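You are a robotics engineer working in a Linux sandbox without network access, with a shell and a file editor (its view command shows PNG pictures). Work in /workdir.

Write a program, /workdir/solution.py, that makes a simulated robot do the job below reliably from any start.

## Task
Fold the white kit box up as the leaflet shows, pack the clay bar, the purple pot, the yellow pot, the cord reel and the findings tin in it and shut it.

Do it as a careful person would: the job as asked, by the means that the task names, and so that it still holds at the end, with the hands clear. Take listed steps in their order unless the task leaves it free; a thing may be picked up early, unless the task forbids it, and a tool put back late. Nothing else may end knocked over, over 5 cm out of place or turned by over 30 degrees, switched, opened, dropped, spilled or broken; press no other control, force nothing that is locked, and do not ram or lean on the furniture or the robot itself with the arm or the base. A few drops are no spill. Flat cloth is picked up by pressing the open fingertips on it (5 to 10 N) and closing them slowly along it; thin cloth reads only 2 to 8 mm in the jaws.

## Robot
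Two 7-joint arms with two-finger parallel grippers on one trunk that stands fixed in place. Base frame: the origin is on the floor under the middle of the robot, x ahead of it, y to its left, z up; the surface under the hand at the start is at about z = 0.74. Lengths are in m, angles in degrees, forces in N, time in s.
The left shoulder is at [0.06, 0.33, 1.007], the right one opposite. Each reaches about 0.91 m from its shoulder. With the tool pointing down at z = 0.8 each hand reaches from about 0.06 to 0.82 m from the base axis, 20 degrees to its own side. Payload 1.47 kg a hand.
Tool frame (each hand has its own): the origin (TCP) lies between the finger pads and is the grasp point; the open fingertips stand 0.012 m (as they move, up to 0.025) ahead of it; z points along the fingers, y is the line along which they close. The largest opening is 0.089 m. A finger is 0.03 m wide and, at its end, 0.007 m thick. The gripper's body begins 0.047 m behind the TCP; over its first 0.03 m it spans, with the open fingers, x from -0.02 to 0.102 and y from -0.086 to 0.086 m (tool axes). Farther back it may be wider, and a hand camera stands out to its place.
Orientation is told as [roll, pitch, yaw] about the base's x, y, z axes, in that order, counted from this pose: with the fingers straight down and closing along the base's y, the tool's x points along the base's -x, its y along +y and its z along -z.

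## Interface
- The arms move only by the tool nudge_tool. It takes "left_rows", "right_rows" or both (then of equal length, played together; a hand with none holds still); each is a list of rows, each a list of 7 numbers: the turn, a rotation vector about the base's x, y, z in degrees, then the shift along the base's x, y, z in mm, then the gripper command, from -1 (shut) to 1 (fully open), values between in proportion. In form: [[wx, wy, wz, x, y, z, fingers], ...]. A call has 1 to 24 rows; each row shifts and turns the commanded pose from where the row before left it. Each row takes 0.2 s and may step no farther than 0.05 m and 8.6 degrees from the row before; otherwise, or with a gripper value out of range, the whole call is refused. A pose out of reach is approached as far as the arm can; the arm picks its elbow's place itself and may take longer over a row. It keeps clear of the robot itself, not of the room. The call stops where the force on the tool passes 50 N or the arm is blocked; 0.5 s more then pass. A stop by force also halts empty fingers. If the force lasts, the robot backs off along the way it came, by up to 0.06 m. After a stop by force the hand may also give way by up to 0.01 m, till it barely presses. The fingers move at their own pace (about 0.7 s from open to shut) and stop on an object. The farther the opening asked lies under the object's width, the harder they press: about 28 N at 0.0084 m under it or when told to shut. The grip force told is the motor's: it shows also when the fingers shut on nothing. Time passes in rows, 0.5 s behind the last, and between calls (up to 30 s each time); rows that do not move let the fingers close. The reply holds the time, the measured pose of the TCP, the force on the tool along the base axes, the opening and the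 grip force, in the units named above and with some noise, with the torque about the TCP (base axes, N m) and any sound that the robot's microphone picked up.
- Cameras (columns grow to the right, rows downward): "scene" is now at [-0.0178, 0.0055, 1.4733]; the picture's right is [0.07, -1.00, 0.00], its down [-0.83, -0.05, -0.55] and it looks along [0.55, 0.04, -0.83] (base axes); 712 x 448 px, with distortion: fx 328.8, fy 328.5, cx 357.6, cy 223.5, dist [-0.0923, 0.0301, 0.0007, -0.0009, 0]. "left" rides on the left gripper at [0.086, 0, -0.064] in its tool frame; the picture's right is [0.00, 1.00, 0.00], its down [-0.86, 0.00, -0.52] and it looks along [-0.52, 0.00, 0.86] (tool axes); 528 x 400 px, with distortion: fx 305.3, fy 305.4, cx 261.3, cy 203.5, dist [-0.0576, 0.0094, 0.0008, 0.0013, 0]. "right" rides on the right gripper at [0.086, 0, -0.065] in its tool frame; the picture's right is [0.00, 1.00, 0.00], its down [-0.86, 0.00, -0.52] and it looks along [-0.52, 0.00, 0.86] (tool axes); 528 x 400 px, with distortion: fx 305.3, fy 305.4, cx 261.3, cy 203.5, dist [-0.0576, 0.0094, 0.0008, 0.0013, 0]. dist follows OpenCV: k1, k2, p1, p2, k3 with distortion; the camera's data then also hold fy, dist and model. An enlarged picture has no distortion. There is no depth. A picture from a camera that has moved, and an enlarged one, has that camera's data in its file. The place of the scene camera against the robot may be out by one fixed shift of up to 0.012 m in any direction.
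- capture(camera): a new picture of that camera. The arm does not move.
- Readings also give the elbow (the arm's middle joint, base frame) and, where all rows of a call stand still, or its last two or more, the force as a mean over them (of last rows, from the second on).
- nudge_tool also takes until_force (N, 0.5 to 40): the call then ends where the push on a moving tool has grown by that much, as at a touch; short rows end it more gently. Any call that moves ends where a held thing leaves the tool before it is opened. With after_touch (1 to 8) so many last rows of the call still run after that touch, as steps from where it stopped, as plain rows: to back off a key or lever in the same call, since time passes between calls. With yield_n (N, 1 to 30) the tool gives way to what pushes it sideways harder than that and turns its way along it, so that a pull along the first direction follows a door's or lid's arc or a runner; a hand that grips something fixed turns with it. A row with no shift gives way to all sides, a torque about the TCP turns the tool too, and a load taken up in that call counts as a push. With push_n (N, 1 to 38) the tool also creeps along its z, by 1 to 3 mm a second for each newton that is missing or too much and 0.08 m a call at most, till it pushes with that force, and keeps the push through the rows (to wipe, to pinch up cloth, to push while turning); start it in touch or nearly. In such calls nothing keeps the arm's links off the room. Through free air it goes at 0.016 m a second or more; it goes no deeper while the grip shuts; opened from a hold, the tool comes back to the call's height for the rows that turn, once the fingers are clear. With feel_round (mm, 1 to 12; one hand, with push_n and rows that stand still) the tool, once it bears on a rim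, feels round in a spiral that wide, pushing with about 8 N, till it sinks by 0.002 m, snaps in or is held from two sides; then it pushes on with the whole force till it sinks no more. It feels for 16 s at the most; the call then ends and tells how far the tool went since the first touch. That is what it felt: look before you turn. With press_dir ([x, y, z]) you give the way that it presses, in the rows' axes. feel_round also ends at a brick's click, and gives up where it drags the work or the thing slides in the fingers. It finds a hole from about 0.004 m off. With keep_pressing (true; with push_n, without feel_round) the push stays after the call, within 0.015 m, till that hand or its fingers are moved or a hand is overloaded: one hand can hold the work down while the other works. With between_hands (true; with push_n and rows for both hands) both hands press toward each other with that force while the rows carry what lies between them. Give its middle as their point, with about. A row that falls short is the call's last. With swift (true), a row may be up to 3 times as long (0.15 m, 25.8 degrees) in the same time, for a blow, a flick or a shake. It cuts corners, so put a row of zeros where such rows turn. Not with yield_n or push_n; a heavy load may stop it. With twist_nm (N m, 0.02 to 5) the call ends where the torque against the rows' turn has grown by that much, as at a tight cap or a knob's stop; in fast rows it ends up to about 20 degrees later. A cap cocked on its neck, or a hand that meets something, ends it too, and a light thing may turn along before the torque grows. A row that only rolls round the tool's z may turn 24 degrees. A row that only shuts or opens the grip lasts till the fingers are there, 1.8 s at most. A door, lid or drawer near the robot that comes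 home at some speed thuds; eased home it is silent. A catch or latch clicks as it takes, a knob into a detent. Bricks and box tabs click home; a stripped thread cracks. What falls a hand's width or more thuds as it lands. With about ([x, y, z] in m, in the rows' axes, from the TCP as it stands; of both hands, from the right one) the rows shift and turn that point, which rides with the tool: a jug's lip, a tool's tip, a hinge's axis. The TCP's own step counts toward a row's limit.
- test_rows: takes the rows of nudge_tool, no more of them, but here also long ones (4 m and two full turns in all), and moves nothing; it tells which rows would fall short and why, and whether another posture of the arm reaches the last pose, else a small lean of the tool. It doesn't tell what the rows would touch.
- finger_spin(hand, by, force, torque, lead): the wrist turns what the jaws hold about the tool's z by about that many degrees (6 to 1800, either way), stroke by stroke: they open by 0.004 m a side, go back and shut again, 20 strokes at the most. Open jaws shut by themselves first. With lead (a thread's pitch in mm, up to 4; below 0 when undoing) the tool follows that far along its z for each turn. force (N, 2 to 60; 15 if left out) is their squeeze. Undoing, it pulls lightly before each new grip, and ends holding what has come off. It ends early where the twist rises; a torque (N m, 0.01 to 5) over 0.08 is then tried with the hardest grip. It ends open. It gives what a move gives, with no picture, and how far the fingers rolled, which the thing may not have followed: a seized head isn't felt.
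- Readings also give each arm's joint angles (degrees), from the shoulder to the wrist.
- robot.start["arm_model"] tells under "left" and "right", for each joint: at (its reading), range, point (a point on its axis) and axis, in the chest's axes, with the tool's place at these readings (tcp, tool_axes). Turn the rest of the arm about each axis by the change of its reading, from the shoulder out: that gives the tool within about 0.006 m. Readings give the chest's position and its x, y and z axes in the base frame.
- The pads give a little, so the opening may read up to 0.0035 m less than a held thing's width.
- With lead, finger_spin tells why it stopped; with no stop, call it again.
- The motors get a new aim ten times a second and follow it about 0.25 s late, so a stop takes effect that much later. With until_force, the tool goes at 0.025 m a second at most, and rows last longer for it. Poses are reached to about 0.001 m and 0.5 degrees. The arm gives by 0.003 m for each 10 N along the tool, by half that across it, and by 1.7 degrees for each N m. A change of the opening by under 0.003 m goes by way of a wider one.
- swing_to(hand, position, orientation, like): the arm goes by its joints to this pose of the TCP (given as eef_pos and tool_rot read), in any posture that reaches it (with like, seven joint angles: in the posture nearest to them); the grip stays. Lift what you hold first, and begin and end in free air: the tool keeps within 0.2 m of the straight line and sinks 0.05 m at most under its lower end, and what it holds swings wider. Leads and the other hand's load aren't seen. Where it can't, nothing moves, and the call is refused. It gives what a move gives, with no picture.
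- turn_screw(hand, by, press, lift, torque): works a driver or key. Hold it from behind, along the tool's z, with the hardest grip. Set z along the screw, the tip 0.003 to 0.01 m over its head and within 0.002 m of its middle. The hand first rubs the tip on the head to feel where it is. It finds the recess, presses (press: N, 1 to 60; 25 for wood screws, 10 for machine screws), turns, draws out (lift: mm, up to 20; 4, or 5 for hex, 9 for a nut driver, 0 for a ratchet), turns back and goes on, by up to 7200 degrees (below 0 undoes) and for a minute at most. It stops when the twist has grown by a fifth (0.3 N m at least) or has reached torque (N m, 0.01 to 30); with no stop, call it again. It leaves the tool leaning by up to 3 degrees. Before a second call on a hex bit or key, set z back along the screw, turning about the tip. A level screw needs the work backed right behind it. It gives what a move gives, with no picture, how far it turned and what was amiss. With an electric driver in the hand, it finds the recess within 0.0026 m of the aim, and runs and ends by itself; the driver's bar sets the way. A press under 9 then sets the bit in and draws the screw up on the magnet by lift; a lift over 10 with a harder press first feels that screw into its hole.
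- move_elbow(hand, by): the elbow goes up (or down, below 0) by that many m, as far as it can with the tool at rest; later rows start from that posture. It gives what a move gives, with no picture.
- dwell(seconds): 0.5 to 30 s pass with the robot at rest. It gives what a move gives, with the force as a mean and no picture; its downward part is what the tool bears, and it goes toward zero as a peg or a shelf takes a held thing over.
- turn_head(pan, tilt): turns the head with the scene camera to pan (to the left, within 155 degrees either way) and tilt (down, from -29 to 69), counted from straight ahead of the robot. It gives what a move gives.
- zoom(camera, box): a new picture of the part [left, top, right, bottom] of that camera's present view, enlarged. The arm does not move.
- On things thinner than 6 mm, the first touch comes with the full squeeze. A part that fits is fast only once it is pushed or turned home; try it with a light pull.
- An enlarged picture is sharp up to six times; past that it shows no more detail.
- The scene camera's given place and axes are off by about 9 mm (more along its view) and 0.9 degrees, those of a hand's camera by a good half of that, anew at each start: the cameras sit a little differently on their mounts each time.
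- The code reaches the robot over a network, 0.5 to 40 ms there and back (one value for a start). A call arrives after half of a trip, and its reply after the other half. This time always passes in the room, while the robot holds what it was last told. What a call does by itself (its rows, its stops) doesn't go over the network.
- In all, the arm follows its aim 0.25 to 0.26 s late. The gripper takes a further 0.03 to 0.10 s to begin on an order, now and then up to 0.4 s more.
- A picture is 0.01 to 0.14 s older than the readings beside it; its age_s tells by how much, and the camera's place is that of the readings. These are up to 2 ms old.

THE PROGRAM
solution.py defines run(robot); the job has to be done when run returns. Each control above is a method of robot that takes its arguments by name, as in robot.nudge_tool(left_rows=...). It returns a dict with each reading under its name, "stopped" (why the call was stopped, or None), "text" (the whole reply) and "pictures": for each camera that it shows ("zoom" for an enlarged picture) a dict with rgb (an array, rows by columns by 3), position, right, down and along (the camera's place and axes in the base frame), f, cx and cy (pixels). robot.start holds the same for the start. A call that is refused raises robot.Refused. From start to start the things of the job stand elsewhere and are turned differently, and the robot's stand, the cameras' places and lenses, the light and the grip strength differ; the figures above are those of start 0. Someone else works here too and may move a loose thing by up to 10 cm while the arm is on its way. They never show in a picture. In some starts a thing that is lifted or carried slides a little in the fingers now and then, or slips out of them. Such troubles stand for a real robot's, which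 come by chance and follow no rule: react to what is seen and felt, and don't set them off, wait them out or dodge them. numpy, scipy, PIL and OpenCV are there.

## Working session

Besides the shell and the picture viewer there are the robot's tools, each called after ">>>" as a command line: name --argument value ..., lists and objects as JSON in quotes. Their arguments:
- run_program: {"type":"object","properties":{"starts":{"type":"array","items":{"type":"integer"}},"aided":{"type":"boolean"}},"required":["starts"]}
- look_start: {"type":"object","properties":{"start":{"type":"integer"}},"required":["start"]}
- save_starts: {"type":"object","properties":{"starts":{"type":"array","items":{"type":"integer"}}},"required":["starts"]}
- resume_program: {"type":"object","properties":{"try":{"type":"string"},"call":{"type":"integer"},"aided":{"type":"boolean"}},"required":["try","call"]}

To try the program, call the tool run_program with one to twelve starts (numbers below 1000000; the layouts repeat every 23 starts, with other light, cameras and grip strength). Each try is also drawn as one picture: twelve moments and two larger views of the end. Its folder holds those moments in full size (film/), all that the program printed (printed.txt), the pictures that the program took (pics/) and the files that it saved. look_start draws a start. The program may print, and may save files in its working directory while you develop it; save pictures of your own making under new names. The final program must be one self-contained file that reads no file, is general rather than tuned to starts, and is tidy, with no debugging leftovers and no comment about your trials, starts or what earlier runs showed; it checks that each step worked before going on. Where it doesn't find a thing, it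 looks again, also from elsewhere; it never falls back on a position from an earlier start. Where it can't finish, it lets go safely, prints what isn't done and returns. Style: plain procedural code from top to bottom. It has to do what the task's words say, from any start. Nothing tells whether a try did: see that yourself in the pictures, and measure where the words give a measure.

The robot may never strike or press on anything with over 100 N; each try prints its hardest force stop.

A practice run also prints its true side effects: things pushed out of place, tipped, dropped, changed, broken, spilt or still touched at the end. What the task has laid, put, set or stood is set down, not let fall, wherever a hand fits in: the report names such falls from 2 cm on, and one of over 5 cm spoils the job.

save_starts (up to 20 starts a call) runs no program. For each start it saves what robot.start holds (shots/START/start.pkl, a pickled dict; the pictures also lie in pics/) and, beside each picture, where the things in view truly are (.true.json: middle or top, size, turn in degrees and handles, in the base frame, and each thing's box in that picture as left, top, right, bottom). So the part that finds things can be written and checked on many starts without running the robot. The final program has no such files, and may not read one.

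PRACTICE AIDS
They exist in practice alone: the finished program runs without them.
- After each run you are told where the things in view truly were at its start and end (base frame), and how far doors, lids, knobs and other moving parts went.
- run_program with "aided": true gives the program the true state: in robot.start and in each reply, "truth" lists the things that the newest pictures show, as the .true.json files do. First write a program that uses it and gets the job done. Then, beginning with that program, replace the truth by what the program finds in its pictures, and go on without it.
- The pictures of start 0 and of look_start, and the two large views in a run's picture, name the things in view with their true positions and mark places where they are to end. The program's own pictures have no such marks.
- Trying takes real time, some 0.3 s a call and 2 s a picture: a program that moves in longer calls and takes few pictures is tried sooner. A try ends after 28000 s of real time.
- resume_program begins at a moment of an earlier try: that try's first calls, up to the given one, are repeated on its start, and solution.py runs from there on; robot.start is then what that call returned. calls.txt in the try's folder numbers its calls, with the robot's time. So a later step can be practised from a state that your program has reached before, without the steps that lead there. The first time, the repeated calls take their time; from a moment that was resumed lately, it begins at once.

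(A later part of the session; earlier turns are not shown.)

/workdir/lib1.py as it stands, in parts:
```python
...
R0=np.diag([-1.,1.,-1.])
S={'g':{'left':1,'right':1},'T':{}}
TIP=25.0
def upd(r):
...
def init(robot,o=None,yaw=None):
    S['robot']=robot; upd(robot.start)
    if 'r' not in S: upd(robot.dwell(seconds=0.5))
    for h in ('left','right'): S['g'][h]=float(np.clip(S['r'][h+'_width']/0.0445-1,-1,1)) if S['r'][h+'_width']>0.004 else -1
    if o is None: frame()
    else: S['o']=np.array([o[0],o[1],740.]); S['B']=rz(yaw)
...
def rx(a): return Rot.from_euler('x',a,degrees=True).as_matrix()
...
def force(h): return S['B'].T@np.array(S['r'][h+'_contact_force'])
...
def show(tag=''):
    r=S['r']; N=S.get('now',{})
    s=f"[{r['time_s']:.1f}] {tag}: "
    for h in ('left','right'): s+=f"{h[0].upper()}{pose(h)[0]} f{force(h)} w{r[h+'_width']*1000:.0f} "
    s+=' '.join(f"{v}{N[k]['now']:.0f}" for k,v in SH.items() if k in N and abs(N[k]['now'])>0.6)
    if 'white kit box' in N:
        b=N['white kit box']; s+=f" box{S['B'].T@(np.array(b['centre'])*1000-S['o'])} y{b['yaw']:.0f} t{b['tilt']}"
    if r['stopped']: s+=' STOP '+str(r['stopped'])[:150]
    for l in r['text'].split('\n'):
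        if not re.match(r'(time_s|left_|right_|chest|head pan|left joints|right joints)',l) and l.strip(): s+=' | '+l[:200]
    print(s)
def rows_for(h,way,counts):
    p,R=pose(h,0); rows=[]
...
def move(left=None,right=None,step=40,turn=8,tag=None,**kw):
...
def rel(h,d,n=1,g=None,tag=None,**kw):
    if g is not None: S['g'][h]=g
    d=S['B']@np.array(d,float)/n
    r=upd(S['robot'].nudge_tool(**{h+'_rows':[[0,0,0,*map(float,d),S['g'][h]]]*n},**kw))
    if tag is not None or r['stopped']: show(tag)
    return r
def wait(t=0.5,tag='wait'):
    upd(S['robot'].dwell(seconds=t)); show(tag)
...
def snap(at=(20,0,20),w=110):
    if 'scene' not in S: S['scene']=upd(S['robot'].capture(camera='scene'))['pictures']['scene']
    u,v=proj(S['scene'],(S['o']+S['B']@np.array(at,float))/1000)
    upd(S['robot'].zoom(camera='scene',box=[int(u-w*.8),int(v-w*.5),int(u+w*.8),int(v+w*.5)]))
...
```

>>> run_program --starts '[0]' --aided true

```text
start 0: the program ran to its end; ended at 42 s after 32 calls; force stops 0; side effects: kit box is still touched; picture: runs/007_start0/film.png
truly, at the start (base frame, m): white kit box middle [0.538, 0.068, 0.741], turned -96.0 degrees; clay bar middle [0.565, -0.179, 0.751], turned 156.0 degrees; white kit box inside top [0.539, 0.068, 0.743], turned -96.0 degrees; purple pot middle [0.65, -0.196, 0.752], turned 101.0 degrees; yellow pot middle [0.857, -0.227, 0.752], turned -34.0 degrees; cord reel middle [0.394, -0.128, 0.752], turned -37.0 degrees; findings tin middle [0.308, -0.121, 0.75], turned 87.0 degrees; white kit box front wall middle [0.437, 0.079, 0.741], turned to -0.0 degrees (shut 90.0, open 0.0); white kit box wall top middle [0.409, 0.082, 0.741], turned to -0.0 degrees (shut 90.0, open 0.0); white kit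 box left front ear middle [0.448, 0.192, 0.741], turned to -0.0 degrees (shut 90.0, open 0.0); white kit box inner wall middle [0.382, 0.085, 0.741], turned to 0.0 degrees (shut 90.0, open 0.0); white kit box left side middle [0.55, 0.181, 0.741], turned to 0.0 degrees (shut 90.0, open 0.0); leaflet middle [0.58, -0.363, 0.873], turned 180.0 degrees; white kit box right front ear middle [0.424, -0.034, 0.741], turned to -0.0 degrees (shut 90.0, open 0.0); white kit box right side middle [0.525, -0.045, 0.741], turned to 0.0 degrees (shut 90.0, open 0.0); white kit box back wall middle [0.638, 0.057, 0.741], turned to -0.0 degrees (shut 90.0, open 0.0)
truly, at the end (base frame, m): white kit box middle [0.538, 0.069, 0.741], turned -96.0 degrees; clay bar middle [0.565, -0.179, 0.751], turned 156.0 degrees; white kit box inside top [0.54, 0.068, 0.743], turned -96.0 degrees; purple pot middle [0.65, -0.196, 0.752], turned 101.0 degrees; yellow pot middle [0.857, -0.227, 0.752], turned -34.0 degrees; cord reel middle [0.394, -0.128, 0.752], turned -37.0 degrees; findings tin middle [0.308, -0.121, 0.75], turned 87.0 degrees; white kit box left side middle [0.551, 0.182, 0.742], turned to 0.0 degrees (shut 90.0, open 0.0); white kit box right side middle [0.526, -0.044, 0.742], turned to 0.0 degrees (shut 90.0, open 0.0); white kit box front wall middle [0.438, 0.08, 0.742], turned to 0.0 degrees (shut 90.0, open 0.0); white kit box back wall middle [0.639, 0.058, 0.741], turned to 0.0 degrees (shut 90.0, open 0.0); white kit box wall top middle [0.41, 0.083, 0.742], turned to -0.0 degrees (shut 90.0, open 0.0); white kit box left front ear middle [0.449, 0.193, 0.742], turned to -0.0 degrees (shut 90.0, open 0.0); white kit box left back ear middle [0.651, 0.171, 0.742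], turned to 0.0 degrees (shut 90.0, open 0.0); white kit box right back ear middle [0.626, -0.055, 0.742], turned to 0.0 degrees (shut 90.0, open 0.0); white kit box right front ear middle [0.424, -0.033, 0.742], turned to -0.0 degrees (shut 90.0, open 0.0)
truly, parts that move: white kit box front wall turns from 90 (shut) to 0 (open) degrees: -0 at the start, -0 to -0 on the way, 0 at the end; white kit box wall top turns from 90 (shut) to 0 (open) degrees: -0 at the start, -0 to -0 on the way, -0 at the end; white kit box left front ear turns from 90 (shut) to 0 (open) degrees: -0 at the start, -0 to -0 on the way, -0 at the end; white kit box inner wall turns from 90 (shut) to 0 (open) degrees: 0 at the start, 0 to 0 on the way, 0 at the end; white kit box left side turns from 90 (shut) to 0 (open) degrees: 0 at the start, 0 to 0 on the way, 0 at the end; white kit box right front ear turns from 90 (shut) to 0 (open) degrees: -0 at the start, -0 to -0 on the way, -0 at the end; white kit box right side turns from 90 (shut) to 0 (open) degrees: 0 at the start, 0 to 0 on the way, 0 at the end; white kit box back wall turns from 90 (shut) to 0 (open) degrees: -0 at the start, -0 to -0 on the way, 0 at the end
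  1.   1. ] y-96 t0
[12.7] up: L[ -1.  151.7  -4.6] f[-0.   0.2 -0.4] w0 R[-0.3 -1.1  3.9] f[0.8 1.  3.2] w0  box[-0.1  1.   1. ] y-96 t0
[14.3] edge: L[ -0.8 150.3  -4.2] f[-0.7  0.8  0. ] w0 R[-0.3 -1.2  4.1] f[-0.6  0.1  1.3] w0  box[-0.1  1.   1. ] y-96 t0 STOP stopped in row 6 (left hand): the force on the tool changed by as much as was asked; the commanded pose now lies on the row's line, as far along as th | stopped in row 6 (left hand): the force on the tool changed by as much as was asked; the commanded pose now lies on the row's line, as far along as the tool got
[15.3] wait: L[ -0.8 150.3  -4.2] f[ 0.5 -0.1  0. ] w0 R[-0.3 -1.2  4.2] f[0.7 0.9 1.3] w0  box[-0.1  1.   1. ] y-96 t0
[16.2] a3: L[ -1.2 149.7  -0.9] f[0.1 0.4 0. ] w0 R[-0.3 -1.2  4.2] f[-0.3  0.1  0.6] w0  box[-0.1  1.   1. ] y-96 t0
[17.1] a6: L[ -1.4 149.6   0.7] f[-0.5  0.6  0.4] w0 R[-0.3 -1.2  4.2] f[ 0.  -0.3  1.3] w0  box[-0.1  1.   1. ] y-96 t0
[18.0] a10: L[ -0.4 149.6   4.4] f[0.2 0.7 0. ] w0 R[-0.3 -1.2  4.2] f[0.3 0.  0.6] w0  box[-0.1  1.   1. ] y-96 t0
[18.9] a15: L[ -0.  148.2   8.6] f[1.  0.2 0. ] w0 R[-0.3 -1.2  4.2] f[-0.2 -0.4  0.9] w0  box[-0.1  1.   1. ] y-96 t0
[19.9] a20: L[ -0.3 148.2  12.2] f[0.3 0.4 0. ] w0 R[-0.3 -1.2  4.2] f[-0.3  0.5  0.8] w0  box[-0.1  1.   1. ] y-96 t0
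[20.8] a30: L[ -0.8 144.3  20.3] f[0.6 0.3 0. ] w0 R[-0.3 -1.2  4.2] f[ 0.6 -0.4  0.1] w0  box[-0.1  1.   1. ] y-96 t0
[21.7] a40: L[ -0.8 138.6  28.1] f[ 0.6  0.4 -1.3] w0 R[-0.2 -1.2  4.2] f[-0.2 -0.4  0.7] w0  box[-0.1  1.   1. ] y-96 t0
[22.6] a50: L[ -0.1 132.8  33.4] f[-0.4 -0.3  0.4] w0 R[-0.3 -1.2  4.2] f[ 0.  -0.2  0.4] w0  box[-0.1  1.   1. ] y-96 t0
[23.5] a60: L[ -0.4 125.7  38.7] f[ 0.1 -0.5  0.2] w0 R[-0.3 -1.2  4.2] f[-0.8  0.3 -0.1] w0  box[-0.1  1.   1. ] y-96 t0
[24.4] a70: L[ -0.3 117.7  42.4] f[ 0.2 -0.6  0.8] w0 R[-0.3 -1.2  4.2] f[-0.7  0.1  0.2] w0  box[-0.1  1.   1. ] y-96 t0
[25.3] a80: L[ -0.4 109.8  43.8] f[ 0.2 -0.6  0.3] w0 R[-0.3 -1.2  4.2] f[0.8 0.5 0.7] w0  box[-0.1  1.   1. ] y-96 t0
[26.2] a90: L[ -1.1 101.8  44.8] f[0.5 0.5 0.3] w0 R[-0.3 -1.2  4.2] f[ 0.3 -0.7  0.4] w0  box[-0.1  1.   1. ] y-96 t0
[27.5] off: L[ -0.8 159.9  65.2] f[ 0.3 -1.2  0. ] w0 R[-0.3 -1.2  4.2] f[-0.5 -1.   2.6] w0  box[-0.1  1.   1. ] y-96 t0
[31.0] wait: L[ -0.6 160.2  64.7] f[-0.1 -0.4  0.6] w0 R[-0.2 -1.2  4.2] f[0.  0.7 0.2] w0  box[-0.1  1.   1. ] y-96 t0
[41.5] wait: L[ -0.6 160.2  64.7] f[-0.8  0.3 -0.4] w0 R[-0.2 -1.1  4.2] f[0.2 0.1 0.9] w0  box[-0.1  1.   1. ] y-96 t0
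```

```bash
cd /workdir; head -12 runs/007_start0/printed.txt | cut -c1-330
```

```text
frame [538.  68. 740.] -6.13
[2.9] above: L[  0.7 171.1 118.9] f[ 0.2 -0.1  0.2] w0 R[  1.   -8.6 120.9] f[ 0.6 -0.2 -0.3] w0  box[0. 0. 1.] y-96 t0
[4.0] near: L[ -0.8 151.8  14.8] f[-1.2 -0.3 -0.1] w0 R[ 0.1 -0.1 17.1] f[-0.4  0.4 -0.2] w0  box[0. 0. 1.] y-96 t0
[5.7] touch: L[ -1.  151.8  14.5] f[ 0.1  0.  -0.9] w0 R[-1.2 -1.5  4.3] f[-0.3 -0.3  1.6] w0  box[-0.1  1.   1. ] y-96 t0 STOP stopped in row 6 (right hand): the force on the tool changed by as much as was asked; the commanded pose now lies on the row's line, as far along as t | stopped in row 6 (right hand): the force on the t
[6.7] wait: L[ -1.  151.8  14.5] f[ 0.2 -0.5 -0.4] w0 R[-1.2 -1.5  4.3] f[-0.1 -0.   1. ] w0  box[-0.1  1.   1. ] y-96 t0
[7.4] press: L[ -1.  151.8  14.6] f[-0.5 -0.7  0.2] w0 R[-0.2 -1.   4. ] f[0.4 1.  2.7] w0  box[-0.1  1.   1. ] y-96 t0
[8.1] zero: L[ -1.  151.8  14.5] f[-0.3 -0.1 -0.4] w0 R[-0.2 -0.9  3.9] f[0.3 1.  2.3] w0  box[-0.1  1.   1. ] y-96 t0
[8.8] zero: L[ -1.  151.8  14.6] f[0.1 0.3 0.3] w0 R[-0.2 -0.9  3.9] f[0.2 1.3 3.3] w0  box[-0.1  1.   1. ] y-96 t0
[10.9] touch: L[ -0.9 152.1  -5.8] f[-0.4 -0.1 -0.7] w0 R[-0.3 -1.   3.9] f[0.3 0.9 1.6] w0  box[-0.1  1.   1. ] y-96 t0
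[11.9] wait: L[ -0.8 151.9  -5.5] f[0.8 0.1 0. ] w0 R[-0.3 -1.   3.9] f[-0.1  1.5  3. ] w0  box[-0.1  1.   1. ] y-96 t0
[12.7] up: L[ -1.  151.7  -4.6] f[-0.   0.2 -0.4] w0 R[-0.3 -1.1  3.9] f[0.8 1.  3.2] w0  box[-0.1  1.   1. ] y-96 t0
[14.3] edge: L[ -0.8 150.3  -4.2] f[-0.7  0.8  0. ] w0 R[-0.3 -1.2  4.1] f[-0.6  0.1  1.3] w0  box[-0.1  1.   1. ] y-96 t0 STOP stopped in row 6 (left hand): the force on the tool changed by as much as was asked; the commanded pose now lies on the row's line, as far along as th | stopped in row 6 (left hand): the force on the to
```

View /workdir/runs/007_start0/film.png

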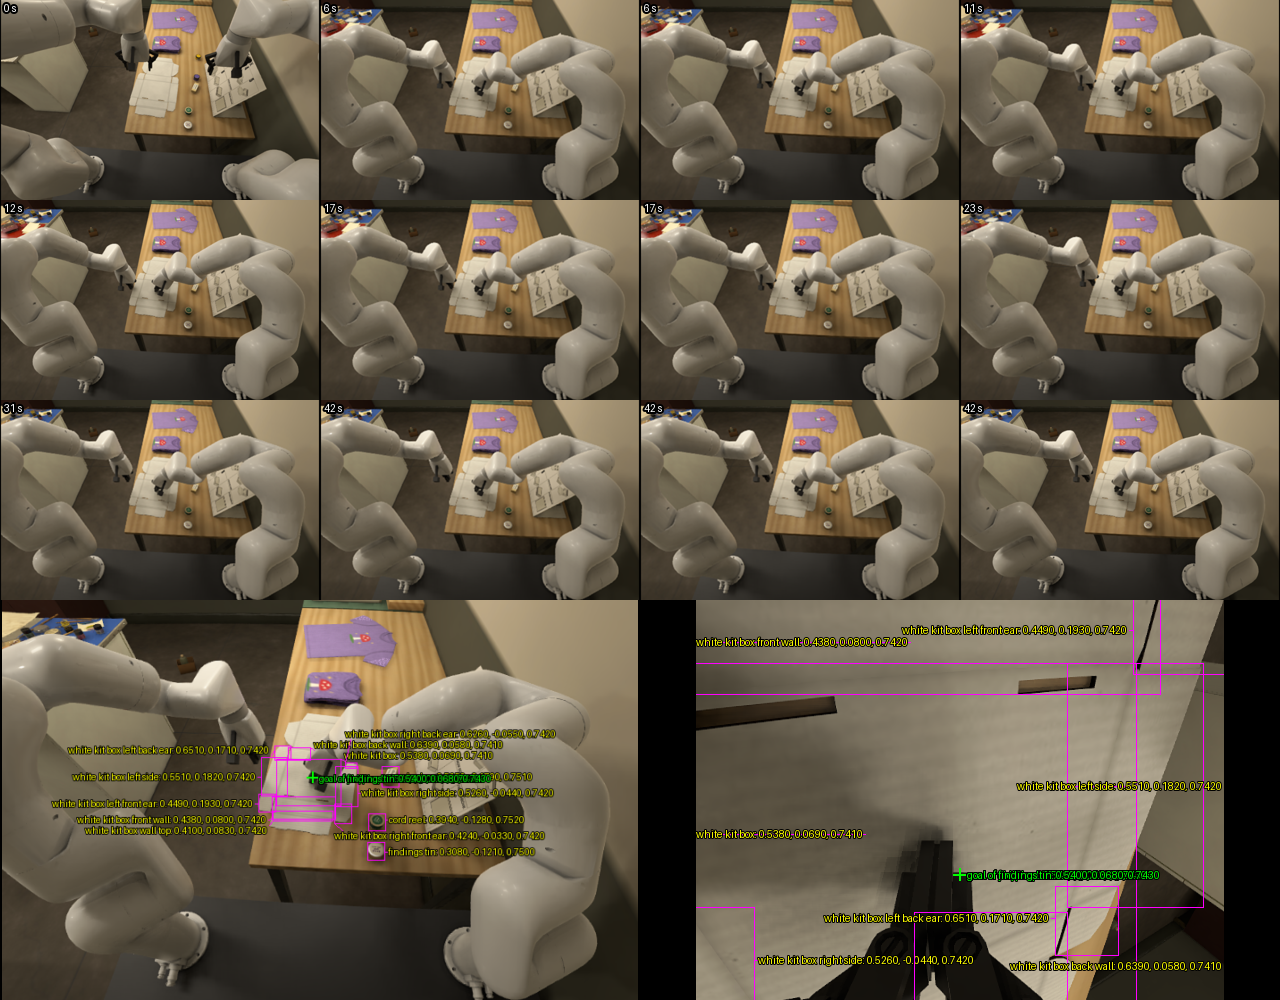

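```bash
cd /workdir; python3 - <<'E'
s=open('lib1.py').read()
s=s.replace("TIP=25.0","TIP=24.0\nLOG=open('log.txt','w')\ndef print(*a):\n    LOG.write(' '.join(map(str,a))+'\\n'); LOG.flush()")
s=s.replace("s+=' STOP '+str(r['stopped'])[:150]","s+=' STOP '+('touch' if 'as much as was asked' in r['stopped'] else str(r['stopped'])[:250])")
s=s.replace("left joints|right joints)","left joints|right joints|stopped in)")
s=s.replace("f{force(h)} w{r[h+'_width']*1000:.0f} \"","f{force(h)} \"+(f\"w{r[h+'_width']*1000:.0f} \" if r[h+'_width']>0.0005 else '')")
s=s.replace("    print(s)\n","    print(re.sub(r'\\[ ','[',re.sub(' +',' ',s)))\n")
open('lib1.py','w').write(s)
E
cat > tools/last.sh <<'E'
#!/bin/bash
d=$(ls -d /workdir/runs/* | tail -${1:-1} | head -1); echo $d
E
chmod +x tools/last.sh
cat lib1.py > solution.py; cat >> solution.py <<'E'
def run(robot):
    init(robot)
    Rr=rx(10)@R0   # tip toward +y, wrist leaning to the right
    Rl=rx(-20)@R0
    move(right=((0,-150,120),Rr,-1),left=((0,0,120),Rl,-1),tag='above')
    move(right=((0,-151,15),),left=((0,0,15),),tag='near')
    rel('left',(0,0,-20),8,until_force=3,tag='touch')
    rel('left',(0,0,-5),1,tag='press')
    rel('right',(0,0,-20),8,until_force=2,tag='touch')
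    wait()
    snap()
    rel('right',(0,0,0.7),1,tag='up')
    rel('right',(0,15,0),15,until_force=3,tag='edge')
    rel('right',(0,1,0),1,tag='more')
    r=49.2
    a0=0
    for a in (3,6,10,15,20,30,40,50,60,70,80,90):
        d=r*np.array([0,-np.cos(np.radians(a))+np.cos(np.radians(a0)),np.sin(np.radians(a))-np.sin(np.radians(a0))]); a0=a
        rel('right',d,2,tag=f'a{a}')
        if a in (15,50): snap()
    snap()
    rel('right',(0,-60,20),4,tag='off')
    wait(3); wait(10)
E
```

```text
(no output)
```

>>> run_program --starts '[0]' --aided true

```text
start 0: the program ran to its end; ended at 42 s after 29 calls; force stops 0; side effects: kit box is still touched; picture: runs/008_start0/film.png
truly, at the start (base frame, m): white kit box middle [0.538, 0.068, 0.741], turned -96.0 degrees; clay bar middle [0.565, -0.179, 0.751], turned 156.0 degrees; white kit box inside top [0.539, 0.068, 0.743], turned -96.0 degrees; purple pot middle [0.65, -0.196, 0.752], turned 101.0 degrees; yellow pot middle [0.857, -0.227, 0.752], turned -34.0 degrees; cord reel middle [0.394, -0.128, 0.752], turned -37.0 degrees; findings tin middle [0.308, -0.121, 0.75], turned 87.0 degrees; white kit box front wall middle [0.437, 0.079, 0.741], turned to -0.0 degrees (shut 90.0, open 0.0); white kit box wall top middle [0.409, 0.082, 0.741], turned to -0.0 degrees (shut 90.0, open 0.0); white kit box left front ear middle [0.448, 0.192, 0.741], turned to -0.0 degrees (shut 90.0, open 0.0); white kit box inner wall middle [0.382, 0.085, 0.741], turned to 0.0 degrees (shut 90.0, open 0.0); white kit box left side middle [0.55, 0.181, 0.741], turned to 0.0 degrees (shut 90.0, open 0.0); leaflet middle [0.58, -0.363, 0.873], turned 180.0 degrees; white kit box right front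 ear middle [0.424, -0.034, 0.741], turned to -0.0 degrees (shut 90.0, open 0.0); white kit box right side middle [0.525, -0.045, 0.741], turned to 0.0 degrees (shut 90.0, open 0.0); white kit box back wall middle [0.638, 0.057, 0.741], turned to -0.0 degrees (shut 90.0, open 0.0)
truly, at the end (base frame, m): white kit box middle [0.538, 0.068, 0.741], turned -96.0 degrees; clay bar middle [0.565, -0.179, 0.751], turned 156.0 degrees; white kit box inside top [0.54, 0.068, 0.743], turned -96.0 degrees; purple pot middle [0.65, -0.196, 0.752], turned 101.0 degrees; yellow pot middle [0.857, -0.227, 0.752], turned -34.0 degrees; cord reel middle [0.394, -0.128, 0.752], turned -37.0 degrees; findings tin middle [0.308, -0.121, 0.75], turned 87.0 degrees; white kit box right side middle [0.526, -0.045, 0.741], turned to 0.0 degrees (shut 90.0, open 0.0); white kit box back wall middle [0.639, 0.057, 0.741], turned to 0.0 degrees (shut 90.0, open 0.0); white kit box front wall middle [0.438, 0.079, 0.741], turned to -0.0 degrees (shut 90.0, open 0.0); white kit box left side middle [0.55, 0.181, 0.742], turned to 0.0 degrees (shut 90.0, open 0.0); white kit box wall top middle [0.41, 0.082, 0.741], turned to -0.0 degrees (shut 90.0, open 0.0); white kit box right front ear middle [0.424, -0.034, 0.742], turned to 0.0 degrees (shut 90.0, open 0.0); white kit box right back ear middle [0.626, -0.056, 0.742], turned to 0.0 degrees (shut 90.0, open 0.0); white kit box left back ear middle [0.651, 0.17, 0.742], turned to 0.0 degrees (shut 90.0, open 0.0); white kit box left front ear middle [0.449, 0.192, 0.742], turned to -0.0 degrees (shut 90.0, open 0.0)
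truly, parts that move: white kit box front wall turns from 90 (shut) to 0 (open) degrees: -0 at the start, -0 to -0 on the way, -0 at the end; white kit box wall top turns from 90 (shut) to 0 (open) degrees: -0 at the start, -0 to -0 on the way, -0 at the end; white kit box left front ear turns from 90 (shut) to 0 (open) degrees: -0 at the start, -0 to -0 on the way, -0 at the end; white kit box inner wall turns from 90 (shut) to 0 (open) degrees: 0 at the start, 0 to 0 on the way, 0 at the end; white kit box left side turns from 90 (shut) to 0 (open) degrees: 0 at the start, 0 to 0 on the way, 0 at the end; white kit box right front ear turns from 90 (shut) to 0 (open) degrees: -0 at the start, -0 to -0 on the way, 0 at the end; white kit box right side turns from 90 (shut) to 0 (open) degrees: 0 at the start, 0 to 0 on the way, 0 at the end; white kit box back wall turns from 90 (shut) to 0 (open) degrees: -0 at the start, -0 to -0 on the way, 0 at the end
```

```bash
cd /workdir; d=$(tools/last.sh); ls $d; cat $d/log.txt
```

```text
calls.txt
film
film.png
log.txt
pics
printed.txt
solution.py
frame [538.  68. 740.] -6.13
[2.7] above: L[0.7 -0.7 120. ] f[0.2 -0.7 0.4] R[1.3 -148.4 120.9] f[0.6 -0.1 -0.1] box[0. 0. 1.] y-96 t0
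[4.6] near: L[0. 1.9 14.1] f[-0.1 0.6 -0.2] R[-1.4 -150.1 16.2] f[-0.4 0.3 -0.7] box[0. 0. 1.] y-96 t0
[6.4] touch: L[0. 0.7 4.5] f[-0.8 0.9 1.3] R[-1.3 -150.2 16.2] f[-0.4 -0.2 0.7] box[0. 0. 1.] y-96 t0 STOP touch
[7.1] press: L[0.4 0.4 3.8] f[-3.2 1. 8.2] R[-1.5 -150.2 16.3] f[-0.2 0.2 0.3] box[0. 0. 1.] y-96 t0
[9.2] touch: L[0.7 0.5 4.4] f[-1.2 -0.4 2.2] R[-0.9 -150.3 1.1] f[0. -0.3 0.5] box[0. 0. 1.] y-96 t0 STOP touch
[10.2] wait: L[0.8 0.5 4.4] f[-0.6 -0.2 1.7] R[-0.7 -150.1 1.1] f[0.3 -0.2 0.2] box[0. 0. 1.] y-96 t0
[11.0] up: L[0.8 0.5 4.4] f[-1.4 -0.7 2.8] R[-0.7 -150. 2.2] f[0.7 -0.1 0.2] box[0. 0. 1.] y-96 t0
[13.9] edge: L[0.7 0.6 4.6] f[0.4 0.2 1.2] R[-1.2 -140.4 2.7] f[0.2 -0.1 -0.2] box[0. 0. 1.] y-96 t0 STOP touch
[14.6] more: L[0.7 0.6 4.6] f[-0.1 -0.4 0.9] R[-1.1 -140.1 2.6] f[-0.2 -1.8 1. ] box[0. 0. 1.] y-96 t0
[15.6] a3: L[0.7 0.6 4.6] f[0.2 0.4 0.4] R[-1.6 -139.5 4. ] f[-0.2 -0.8 0. ] box[0. 0. 1.] y-96 t0
[16.5] a6: L[0.8 0.6 4.6] f[0.7 0.1 1.1] R[-1.5 -139.6 8. ] f[-0.3 1. -0.7] box[0. 0. 1.] y-96 t0
[17.4] a10: L[0.8 0.6 4.6] f[-0.5 -1. 1. ] R[-1.7 -139.6 10.1] f[0.5 -0.6 0.4] box[0. 0. 1.] y-96 t0
[19.1] a15: L[0.8 0.6 4.6] f[-0.8 -0.6 1.2] R[-1.3 -138.3 13.2] f[-0.1 0.5 0. ] box[0. 0. 1.] y-96 t0
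[20.0] a20: L[0.8 0.6 4.6] f[-0.3 0.6 -0.3] R[-0.7 -137.5 18. ] f[-0.1 0.1 0. ] box[0. 0. 1.] y-96 t0
[20.9] a30: L[0.8 0.6 4.6] f[0.2 -0.2 0.6] R[-0.5 -133.3 25.9] f[-0.6 -0.1 1.5] box[0. 0. 1.] y-96 t0
[21.8] a40: L[0.8 0.6 4.6] f[-1. -0.1 0.5] R[-1.2 -128.5 32.2] f[0.4 -0.1 -0.4] box[0. 0. 1.] y-96 t0
[22.7] a50: L[0.8 0.6 4.6] f[0.2 -0.2 0. ] R[-0.7 -122.3 38.8] f[0.5 0.9 0.5] box[0. 0. 1.] y-96 t0
[23.6] a60: L[0.8 0.6 4.6] f[-0.3 -0. 0.7] R[-0.7 -115.4 43.6] f[-0.4 -0.4 0.4] box[0. 0. 1.] y-96 t0
[24.6] a70: L[0.8 0.6 4.6] f[0. 0.5 0.8] R[-1.2 -107.8 47.5] f[-0. 0.4 -0.1] box[0. 0. 1.] y-96 t0
[25.4] a80: L[0.8 0.6 4.6] f[0.4 -0.5 -0.3] R[-1.4 -100.5 49.5] f[-0.9 0.5 0.8] box[0. 0. 1.] y-96 t0
[26.4] a90: L[0.8 0.6 4.6] f[-0.7 0.7 0.2] R[-1. -91.3 49.6] f[-0.2 0.3 -0.5] box[0. 0. 1.] y-96 t0
[27.7] off: L[0.7 0.6 4.6] f[0.2 -0.1 0.7] R[-3. -150.8 70.2] f[-0.5 -0.4 0.8] box[0. 0. 1.] y-96 t0
[31.2] wait: L[0.8 0.6 4.6] f[0.4 0.2 0.7] R[-2.8 -150.3 70.1] f[-0.6 -0.3 -0.6] box[0. 0. 1.] y-96 t0
[41.7] wait: L[0.8 0.6 4.6] f[0.1 0.1 0.6] R[-2.8 -150.3 70.1] f[0.1 0. -0.3] box[0. 0. 1.] y-96 t0
```

```bash
cd /workdir; cat lib1.py > solution.py; cat >> solution.py <<'E'
def run(robot):
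    init(robot)
    Rr=R0
    Rl=rx(-20)@R0
    move(right=((0,-150,120),Rr,-1),left=((0,10,120),Rl,-1))
    move(right=((0,-151,10),),left=((0,10,10),))
    rel('left',(0,0,-20),8,until_force=3,tag='touch')
    rel('left',(0,0,0),5,push_n=12,keep_pressing=True,press_dir=[0,0,-1],tag='press')
    rel('right',(0,0,-20),8,until_force=2,tag='touch')
    snap()
    rel('right',(0,15,0),15,until_force=3,tag='edge')
    Y=list(map(float,S['B'][:,1]))
    rel('right',(0,0,0),3,push_n=4,press_dir=Y,tag='more')
    for k in range(5):
        rel('right',(0,0,3),3,push_n=4,press_dir=Y,tag='up')
    snap()
    rel('right',(0,-60,20),4,tag='off')
    wait(3)
E
```

```text
(no output)
```

>>> run_program --starts '[0]' --aided true

```text
start 0: the program ran to its end; ended at 21 s after 17 calls; force stops 0; side effects: kit box is still touched; picture: runs/009_start0/film.png
truly, at the start (base frame, m): white kit box middle [0.538, 0.068, 0.741], turned -96.0 degrees; clay bar middle [0.565, -0.179, 0.751], turned 156.0 degrees; white kit box inside top [0.539, 0.068, 0.743], turned -96.0 degrees; purple pot middle [0.65, -0.196, 0.752], turned 101.0 degrees; yellow pot middle [0.857, -0.227, 0.752], turned -34.0 degrees; cord reel middle [0.394, -0.128, 0.752], turned -37.0 degrees; findings tin middle [0.308, -0.121, 0.75], turned 87.0 degrees; white kit box front wall middle [0.437, 0.079, 0.741], turned to -0.0 degrees (shut 90.0, open 0.0); white kit box wall top middle [0.409, 0.082, 0.741], turned to -0.0 degrees (shut 90.0, open 0.0); white kit box left front ear middle [0.448, 0.192, 0.741], turned to -0.0 degrees (shut 90.0, open 0.0); white kit box inner wall middle [0.382, 0.085, 0.741], turned to 0.0 degrees (shut 90.0, open 0.0); white kit box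 left side middle [0.55, 0.181, 0.741], turned to 0.0 degrees (shut 90.0, open 0.0); leaflet middle [0.58, -0.363, 0.873], turned 180.0 degrees; white kit box right front ear middle [0.424, -0.034, 0.741], turned to -0.0 degrees (shut 90.0, open 0.0); white kit box right side middle [0.525, -0.045, 0.741], turned to 0.0 degrees (shut 90.0, open 0.0); white kit box back wall middle [0.638, 0.057, 0.741], turned to -0.0 degrees (shut 90.0, open 0.0)
truly, at the end (base frame, m): white kit box middle [0.538, 0.068, 0.741], turned -96.0 degrees; clay bar middle [0.565, -0.179, 0.751], turned 156.0 degrees; white kit box inside top [0.54, 0.068, 0.743], turned -96.0 degrees; purple pot middle [0.65, -0.196, 0.752], turned 101.0 degrees; yellow pot middle [0.857, -0.227, 0.752], turned -34.0 degrees; cord reel middle [0.394, -0.128, 0.752], turned -37.0 degrees; findings tin middle [0.308, -0.121, 0.75], turned 87.0 degrees; white kit box right side middle [0.526, -0.045, 0.742], turned to 0.2 degrees (shut 90.0, open 0.0); white kit box left side middle [0.55, 0.181, 0.741], turned to 0.0 degrees (shut 90.0, open 0.0); white kit box front wall middle [0.437, 0.079, 0.741], turned to 0.0 degrees (shut 90.0, open 0.0); white kit box back wall middle [0.639, 0.057, 0.741], turned to 0.0 degrees (shut 90.0, open 0.0); white kit box wall top middle [0.41, 0.082, 0.742], turned to -0.0 degrees (shut 90.0, open 0.0); white kit box right front ear middle [0.424, -0.034, 0.742], turned to -0.0 degrees (shut 90.0, open 0.0); white kit box right back ear middle [0.626, -0.055, 0.742], turned to 0.0 degrees (shut 90.0, open 0.0); white kit box left front ear middle [0.448, 0.192, 0.742], turned to 0.0 degrees (shut 90.0, open 0.0); white kit box left back ear middle [0.65, 0.17, 0.741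], turned to 0.0 degrees (shut 90.0, open 0.0)
truly, parts that move: white kit box front wall turns from 90 (shut) to 0 (open) degrees: -0 at the start, -0 to -0 on the way, 0 at the end; white kit box wall top turns from 90 (shut) to 0 (open) degrees: -0 at the start, -0 to -0 on the way, -0 at the end; white kit box left front ear turns from 90 (shut) to 0 (open) degrees: -0 at the start, -0 to -0 on the way, 0 at the end; white kit box inner wall turns from 90 (shut) to 0 (open) degrees: 0 at the start, 0 to 0 on the way, 0 at the end; white kit box left side turns from 90 (shut) to 0 (open) degrees: 0 at the start, 0 to 0 on the way, 0 at the end; white kit box right front ear turns from 90 (shut) to 0 (open) degrees: -0 at the start, -0 to -0 on the way, -0 at the end; white kit box right side turns from 90 (shut) to 0 (open) degrees: 0 at the start, 0 to 4.9 on the way, 0.2 at the end; white kit box back wall turns from 90 (shut) to 0 (open) degrees: -0 at the start, -0 to -0 on the way, 0 at the end
```

```bash
cd /workdir; d=$(tools/last.sh); cat $d/log.txt
```

```text
frame [538.  68. 740.] -6.13
[4.6] touch: L[-1.7 9.8 4.5] f[-1. 0.3 2.1] R[-0.8 -151.2 12.4] f[0.1 -0.3 -0.1] box[0. 0. 1.] y-96 t0 STOP touch
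[6.1] press: L[-1.6 10. 3.8] f[-4.5 1.3 12.3] R[-1. -151.2 12.5] f[-0.5 -0.7 -0.6] box[0. 0. 1.] y-96 t0
[8.0] touch: L[-1.5 10. 3.8] f[-3.4 1.8 11.8] R[-1.8 -150.8 0.4] f[-0.8 -0.4 -0.1] box[0. 0. 1.] y-96 t0 STOP touch
[9.2] edge: L[-1.5 10. 3.8] f[-2.9 2.1 11.9] R[-0.9 -150. 0.5] f[-0.9 -1.1 -0.6] box[0. 0. 1.] y-96 t0 STOP touch
[10.3] more: L[-1.5 10. 3.8] f[-3.7 2. 12.3] R[-1.2 -144.6 0.6] f[-0.5 0.5 0.4] box[0. 0. 1.] y-96 t0
[11.4] up: L[-1.5 10. 3.8] f[-4.3 1.6 10.8] R[-1.3 -143.9 1.4] f[-0.6 -4.4 -0.5] RS1 box[0. 0. 1.] y-96 t0
[12.5] up: L[-1.3 10. 3.7] f[-3.1 1.8 12.8] R[-0.8 -143.4 4.6] f[-0.4 -3.9 -1.5] RS5 box[0. 0. 1.] y-96 t0
[13.6] up: L[-1.2 10. 3.7] f[-3.3 1.1 12.8] R[-1.5 -140. 9.3] f[1.1 -0.8 -0.1] box[0. 0. 1.] y-96 t0
[14.7] up: L[-1.2 10. 3.7] f[-4.5 2.1 12.6] R[-1.4 -135. 12.2] f[-0.6 0.3 -0.9] box[0. 0. 1.] y-96 t0
[15.8] up: L[-1.2 10. 3.7] f[-3.9 2.5 12.9] R[-0.9 -129.9 15.4] f[0.5 0.1 0.1] box[0. 0. 1.] y-96 t0
[17.1] off: L[-1.1 10. 3.7] f[-2.9 1.1 11.9] R[-1.3 -190. 35. ] f[0. -0.1 0. ] box[0. 0. 1.] y-96 t0
[20.6] wait: L[-1.1 9.9 3.8] f[-3.4 1.6 11.3] R[-1.2 -189.9 34.8] f[-0.2 1.5 -0.3] box[0. 0. 1.] y-96 t0
```

```bash
cd /workdir; cat lib1.py > solution.py; cat >> solution.py <<'E'
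def run(robot):
    init(robot)
    Rr=R0
    Rl=rx(-30)@R0
    move(right=((0,-150,120),Rr,-1),left=((0,30,120),Rl,-1))
    move(right=((0,-149,10),),left=((0,30,10),))
    rel('left',(0,0,-20),8,until_force=3,tag='touch')
    rel('left',(0,0,0),8,push_n=25,keep_pressing=True,press_dir=[0,0,-1],tag='press')
    rel('right',(0,0,-20),8,until_force=2,tag='touch')
    snap()
    Y=list(map(float,S['B'][:,1]))
    rel('right',(0,0,0),8,push_n=9,press_dir=Y,tag='more')
    for k in range(8):
        rel('right',(0,0,2.5),3,push_n=9,press_dir=Y,tag='up')
    snap()
    a=S['now']['right side']['now']
    if a>10:
        r=49.2; a0=a
        for a in (35,45,60,75,90):
            d=r*np.array([0,-np.cos(np.radians(a))+np.cos(np.radians(a0)),np.sin(np.radians(a))-np.sin(np.radians(a0))]); a0=a
            rel('right',d*[1,1,0.5],3,tag=f'a{a}')
        wait(1)
        snap()
    rel('right',(0,-50,0),4,tag='off')
    wait(3); wait(10)
E
```

```text
(no output)
```

>>> run_program --starts '[0]' --aided true

```text
start 0: the program ran to its end; ended at 44 s after 27 calls; force stops 0; side effects: kit box is still touched; picture: runs/010_start0/film.png
truly, at the start (base frame, m): white kit box middle [0.538, 0.068, 0.741], turned -96.0 degrees; clay bar middle [0.565, -0.179, 0.751], turned 156.0 degrees; white kit box inside top [0.539, 0.068, 0.743], turned -96.0 degrees; purple pot middle [0.65, -0.196, 0.752], turned 101.0 degrees; yellow pot middle [0.857, -0.227, 0.752], turned -34.0 degrees; cord reel middle [0.394, -0.128, 0.752], turned -37.0 degrees; findings tin middle [0.308, -0.121, 0.75], turned 87.0 degrees; white kit box front wall middle [0.437, 0.079, 0.741], turned to -0.0 degrees (shut 90.0, open 0.0); white kit box wall top middle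 [0.409, 0.082, 0.741], turned to -0.0 degrees (shut 90.0, open 0.0); white kit box left front ear middle [0.448, 0.192, 0.741], turned to -0.0 degrees (shut 90.0, open 0.0); white kit box inner wall middle [0.382, 0.085, 0.741], turned to 0.0 degrees (shut 90.0, open 0.0); white kit box left side middle [0.55, 0.181, 0.741], turned to 0.0 degrees (shut 90.0, open 0.0); leaflet middle [0.58, -0.363, 0.873], turned 180.0 degrees; white kit box right front ear middle [0.424, -0.034, 0.741], turned to -0.0 degrees (shut 90.0, open 0.0); white kit box right side middle [0.525, -0.045, 0.741], turned to 0.0 degrees (shut 90.0, open 0.0); white kit box back wall middle [0.638, 0.057, 0.741], turned to -0.0 degrees (shut 90.0, open 0.0)
truly, at the end (base frame, m): white kit box middle [0.539, 0.068, 0.741], turned -96.0 degrees; clay bar middle [0.565, -0.179, 0.751], turned 156.0 degrees; white kit box inside top [0.541, 0.068, 0.743], turned -96.0 degrees; purple pot middle [0.65, -0.196, 0.752], turned 101.0 degrees; yellow pot middle [0.857, -0.227, 0.752], turned -34.0 degrees; cord reel middle [0.394, -0.128, 0.752], turned -37.0 degrees; findings tin middle [0.308, -0.121, 0.75], turned 87.0 degrees; white kit box right side middle [0.527, -0.045, 0.742], turned to 1.8 degrees (shut 90.0, open 0.0); white kit box left side middle [0.551, 0.181, 0.741], turned to 0.1 degrees (shut 90.0, open 0.0); white kit box front wall middle [0.439, 0.079, 0.742], turned to 0.0 degrees (shut 90.0, open 0.0); white kit box back wall middle [0.64, 0.057, 0.741], turned to 0.1 degrees (shut 90.0, open 0.0); white kit box right front ear middle [0.425, -0.034, 0.742], turned to -0.0 degrees (shut 90.0, open 0.0); white kit box right back ear middle [0.627, -0.056, 0.742], turned to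 0.0 degrees (shut 90.0, open 0.0); white kit box left back ear middle [0.652, 0.17, 0.742], turned to 0.1 degrees (shut 90.0, open 0.0); white kit box left front ear middle [0.449, 0.192, 0.742], turned to 0.0 degrees (shut 90.0, open 0.0); white kit box wall top middle [0.411, 0.082, 0.742], turned to -0.0 degrees (shut 90.0, open 0.0)
truly, parts that move: white kit box front wall turns from 90 (shut) to 0 (open) degrees: -0 at the start, -0 to -0 on the way, 0 at the end; white kit box wall top turns from 90 (shut) to 0 (open) degrees: -0 at the start, -0 to -0 on the way, -0 at the end; white kit box left front ear turns from 90 (shut) to 0 (open) degrees: -0 at the start, -0 to -0 on the way, 0 at the end; white kit box inner wall turns from 90 (shut) to 0 (open) degrees: 0 at the start, 0 to 0 on the way, 0 at the end; white kit box left side turns from 90 (shut) to 0 (open) degrees: 0 at the start, 0 to 0.1 on the way, 0.1 at the end; white kit box right front ear turns from 90 (shut) to 0 (open) degrees: -0 at the start, -0 to -0 on the way, -0 at the end; white kit box right side turns from 90 (shut) to 0 (open) degrees: 0 at the start, 0 to 18.2 on the way, 1.8 at the end; white kit box back wall turns from 90 (shut) to 0 (open) degrees: -0 at the start, -0 to 0.1 on the way, 0.1 at the end
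```

```bash
cd /workdir; d=$(tools/last.sh); cat $d/log.txt
```

```text
frame [538.  68. 740.] -6.13
[5.8] touch: L[-1.4 29.6 5.4] f[-0.1 0.1 0.1] R[-0.6 -148.2 12. ] f[-0.5 -0.6 0.5] box[0. 0. 1.] y-96 t0 STOP touch
[8.0] press: L[-1.1 29.5 3.8] f[-8.6 4.4 24.6] R[-1. -148.3 11.9] f[-0.8 0.7 -0.1] box[0. 0. 1.] y-96 t0
[9.8] touch: L[-0.9 29.4 3.8] f[-8.3 4.8 24.7] R[-1.4 -147.9 0.5] f[-0.4 0.2 0.4] box[0. 0. 1.] y-96 t0 STOP touch
[11.9] more: L[-0.7 29.4 3.9] f[-7.7 4.5 24.4] R[-0.5 -143.5 0.5] f[-1.4 -9.2 4.3] box[0. 0. 1.] y-96 t0
[13.0] up: L[-0.6 29.4 3.9] f[-7.5 4.9 25.4] R[-0.4 -143.5 0.6] f[-0.7 -8. -0.1] box[0. 0. 1.] y-96 t0
[14.2] up: L[-0.6 29.4 3.9] f[-8.9 3.3 24.7] R[-0.5 -143.4 2.3] f[-0.2 -10.3 -0.1] RS2 box[0. 0. 1.] y-96 t0
[15.2] up: L[-0.5 29.4 3.8] f[-7.1 4.7 25. ] R[-0.7 -143.2 4.7] f[-0.1 -8.7 -0.8] RS5 box[0. 0. 1.] y-96 t0
[16.4] up: L[-0.4 29.4 3.8] f[-7.5 4.6 25.5] R[-0.4 -142.8 6.9] f[-0. -9. -0.6] RS8 box[0. 0. 1.] y-96 t0
[17.5] up: L[-0.4 29.4 3.8] f[-7.2 4.6 24.4] R[-0.4 -142.4 9. ] f[-0.1 -8.4 -0.6] RS10 box[0. 0. 1.] y-96 t0
[18.6] up: L[-0.3 29.6 3.8] f[-7.4 4.7 22.8] R[-0.3 -141.9 11.4] f[0.3 -9.3 -1.7] RS13 box[1. 0.1 1. ] y-96 t0
[19.7] up: L[-0.2 29.6 3.8] f[-7.1 4.9 23.8] R[-0.1 -141.4 13.6] f[1.1 -9.3 -1.6] RS16 box[1. 0.1 1. ] y-96 t0
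[20.8] up: L[-0.2 29.6 3.8] f[-6.6 4.7 24.9] R[-0.3 -140.4 16.4] f[0.7 -8.3 -1. ] RS18 box[1. 0.1 1. ] y-96 t0
[21.9] a35: L[-0.1 29.6 3.8] f[-6.9 4.4 24.6] R[-0.6 -127.7 26.2] f[0.4 -0.2 -0.5] RS2 box[1. 0.1 1. ] y-96 t0
[23.0] a45: L[-0.1 29.5 3.8] f[-6.2 5.1 24.8] R[-1.2 -122.1 29.3] f[-0.2 0.2 0.4] RS2 box[1. 0.1 1. ] y-96 t0
[24.3] a60: L[0. 29.5 3.8] f[-6.9 3.4 24.6] R[-0.3 -111.9 33.3] f[0. 0.6 0.5] RS2 box[1. 0.1 1. ] y-96 t0
[25.4] a75: L[0.1 29.4 3.8] f[-6.5 4. 23.9] R[-1. -100.7 35.8] f[0.3 -0.4 -0.6] RS2 box[1. 0.1 1. ] y-96 t0
[26.6] a90: L[0. 29.5 4. ] f[-5.5 3.6 23.6] R[-0.9 -87.4 36.3] f[1. 0.5 0. ] RS2 box[1. 0.1 1. ] y-96 t0
[28.1] wait: L[0. 29.5 4. ] f[-5.7 3.9 24. ] R[-0.9 -87.6 36.2] f[-0.1 0.7 -0.7] RS2 box[1. 0.1 1. ] y-96 t0
[29.6] off: L[0.2 29.4 4. ] f[-6.7 4.4 23.7] R[-0.8 -138. 37.6] f[0.2 -0.6 -0.2] RS2 box[1. 0.1 1. ] y-96 t0
[33.1] wait: L[0.3 29.3 4. ] f[-5.7 3.7 23.9] R[-0.7 -137.8 37.6] f[-0.3 0.1 0. ] RS2 box[1. 0.1 1. ] y-96 t0
[43.6] wait: L[0.6 29.1 4. ] f[-5.2 2.3 23.4] R[-0.7 -137.8 37.6] f[-0.7 -0.2 -0.3] RS2 box[1. 0.1 1. ] y-96 t0
```

```bash
cd /workdir; cat >> lib1.py <<'E'
def W(v): return [float(x) for x in S['B']@np.array(v,float)]
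def sind(a): return np.sin(np.radians(a))
def cosd(a): return np.cos(np.radians(a))
Z=np.array([0,0,1.])
def arc(h,out,angles,r=49.2,F=9,tag='arc'):
    out=np.array(out,float); a0=0
    for a in angles:
        d=r*(out*(cosd(a)-cosd(a0))+Z*(sind(a)-sind(a0))); m=(a+a0)/2
        rel(h,d,max(2,int((a-a0)/4)),push_n=F,press_dir=W(-out*cosd(m)-Z*sind(m)),tag=f'{tag}{a}'); a0=a
E
cat lib1.py > solution.py; cat >> solution.py <<'E'
def run(robot):
    init(robot)
    Rr=R0
    Rl=rx(-35)@R0
    move(right=((0,-150,120),Rr,-1),left=((0,45,120),Rl,-1))
    move(right=((0,-149,10),),left=((0,45,10),))
    rel('left',(0,0,-20),8,until_force=3)
    rel('left',(0,0,0),8,push_n=25,keep_pressing=True,press_dir=[0,0,-1],tag='press')
    rel('right',(0,0,-20),8,until_force=2,tag='touch')
    snap()
    rel('right',(0,0,0),8,push_n=9,press_dir=W((0,1,0)),tag='more')
    arc('right',(0,-1,0),(12,24,36,48,60,75,90))
    snap()
    move(right=[((0,-90,62),),((0,-150,62),)],tag='off')
    wait(3)
    Rr=rx(25)@R0
    move(right=[((0,-160,10),Rr)])
    for y in (-130,-115,-105,-98):
        move(right=[((0,y,6 if y<-110 else 15),Rr)],tag='in',step=10)
    for (y,z) in ((-90,30),(-75,38),(-60,30),(-55,18),(-55,10)):
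        move(right=[((0,y,z),R0)],tag='over',step=10)
        wait(0.5)
        move(right=[((0,y-10,z+15),),((0,-140,50),)],tag='off')
        wait(2)
        move(right=[((0,-140,25),),((0,-100,25),)])
    snap()
    rel('right',(0,-50,0),4,tag='off')
    wait(3); wait(20)
E
```

```text
(no output)
```

>>> run_program --starts '[0]' --aided true

```text
start 0: the program ran to its end; ended at 93 s after 52 calls; force stops 1, the hardest at 50 N; side effects: kit box is still touched; picture: runs/011_start0/film.png
truly, at the start (base frame, m): white kit box middle [0.538, 0.068, 0.741], turned -96.0 degrees; clay bar middle [0.565, -0.179, 0.751], turned 156.0 degrees; white kit box inside top [0.539, 0.068, 0.743], turned -96.0 degrees; purple pot middle [0.65, -0.196, 0.752], turned 101.0 degrees; yellow pot middle [0.857, -0.227, 0.752], turned -34.0 degrees; cord reel middle [0.394, -0.128, 0.752], turned -37.0 degrees; findings tin middle [0.308, -0.121, 0.75], turned 87.0 degrees; white kit box front wall middle [0.437, 0.079, 0.741], turned to -0.0 degrees (shut 90.0, open 0.0); white kit box wall top middle [0.409, 0.082, 0.741], turned to -0.0 degrees (shut 90.0, open 0.0); white kit box left front ear middle [0.448, 0.192, 0.741], turned to -0.0 degrees (shut 90.0, open 0.0); white kit box inner wall middle [0.382, 0.085, 0.741], turned to 0.0 degrees (shut 90.0, open 0.0); white kit box left side middle [0.55, 0.181, 0.741], turned to 0.0 degrees (shut 90.0, open 0.0); leaflet middle [0.58, -0.363, 0.873], turned 180.0 degrees; white kit box right front ear middle [0.424, -0.034, 0.741], turned to -0.0 degrees (shut 90.0, open 0.0); white kit box right side middle [0.525, -0.045, 0.741], turned to 0.0 degrees (shut 90.0, open 0.0); white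 kit box back wall middle [0.638, 0.057, 0.741], turned to -0.0 degrees (shut 90.0, open 0.0)
truly, at the end (base frame, m): white kit box middle [0.549, 0.089, 0.741], turned -96.0 degrees; clay bar middle [0.565, -0.179, 0.751], turned 156.0 degrees; white kit box inside top [0.55, 0.089, 0.743], turned -96.0 degrees; purple pot middle [0.65, -0.196, 0.752], turned 101.0 degrees; yellow pot middle [0.857, -0.227, 0.752], turned -34.0 degrees; cord reel middle [0.394, -0.128, 0.752], turned -37.0 degrees; findings tin middle [0.308, -0.121, 0.75], turned 87.0 degrees; white kit box left side middle [0.561, 0.202, 0.742], turned to 0.7 degrees (shut 90.0, open 0.0); white kit box right side middle [0.539, -0.004, 0.766], turned to 78.6 degrees (shut 90.0, open 0.0); white kit box front wall middle [0.448, 0.1, 0.742], turned to 0.2 degrees (shut 90.0, open 0.0); white kit box back wall middle [0.649, 0.078, 0.741], turned to 0.0 degrees (shut 90.0, open 0.0); white kit box right front ear middle [0.437, 0.007, 0.765], turned to -0.8 degrees (shut 90.0, open 0.0); white kit box left front ear middle [0.459, 0.213, 0.742], turned to 0.3 degrees (shut 90.0, open 0.0); white kit box wall top middle [0.42, 0.103, 0.742], turned to -0.1 degrees (shut 90.0, open 0.0); white kit box left back ear middle [0.661, 0.191, 0.742], turned to 0.6 degrees (shut 90.0, open 0.0); white kit box right back ear middle [0.639, -0.015, 0.765], turned to -0.8 degrees (shut 90.0, open 0.0)
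truly, parts that move: white kit box front wall turns from 90 (shut) to 0 (open) degrees: -0 at the start, -0 to 0.6 on the way, 0.2 at the end; white kit box wall top turns from 90 (shut) to 0 (open) degrees: -0 at the start, -0.1 to -0 on the way, -0.1 at the end; white kit box left front ear turns from 90 (shut) to 0 (open) degrees: -0 at the start, -0 to 0.3 on the way, 0.3 at the end; white kit box inner wall turns from 90 (shut) to 0 (open) degrees: 0 at the start, 0 to 0 on the way, 0 at the end; white kit box left side turns from 90 (shut) to 0 (open) degrees: 0 at the start, 0 to 0.8 on the way, 0.7 at the end; white kit box right front ear turns from 90 (shut) to 0 (open) degrees: -0 at the start, -10.6 to -0 on the way, -0.8 at the end; white kit box right side turns from 90 (shut) to 0 (open) degrees: 0 at the start, 0 to 139.7 on the way, 78.6 at the end; white kit box back wall turns from 90 (shut) to 0 (open) degrees: -0 at the start, -0 to 0.2 on the way, 0 at the end
```

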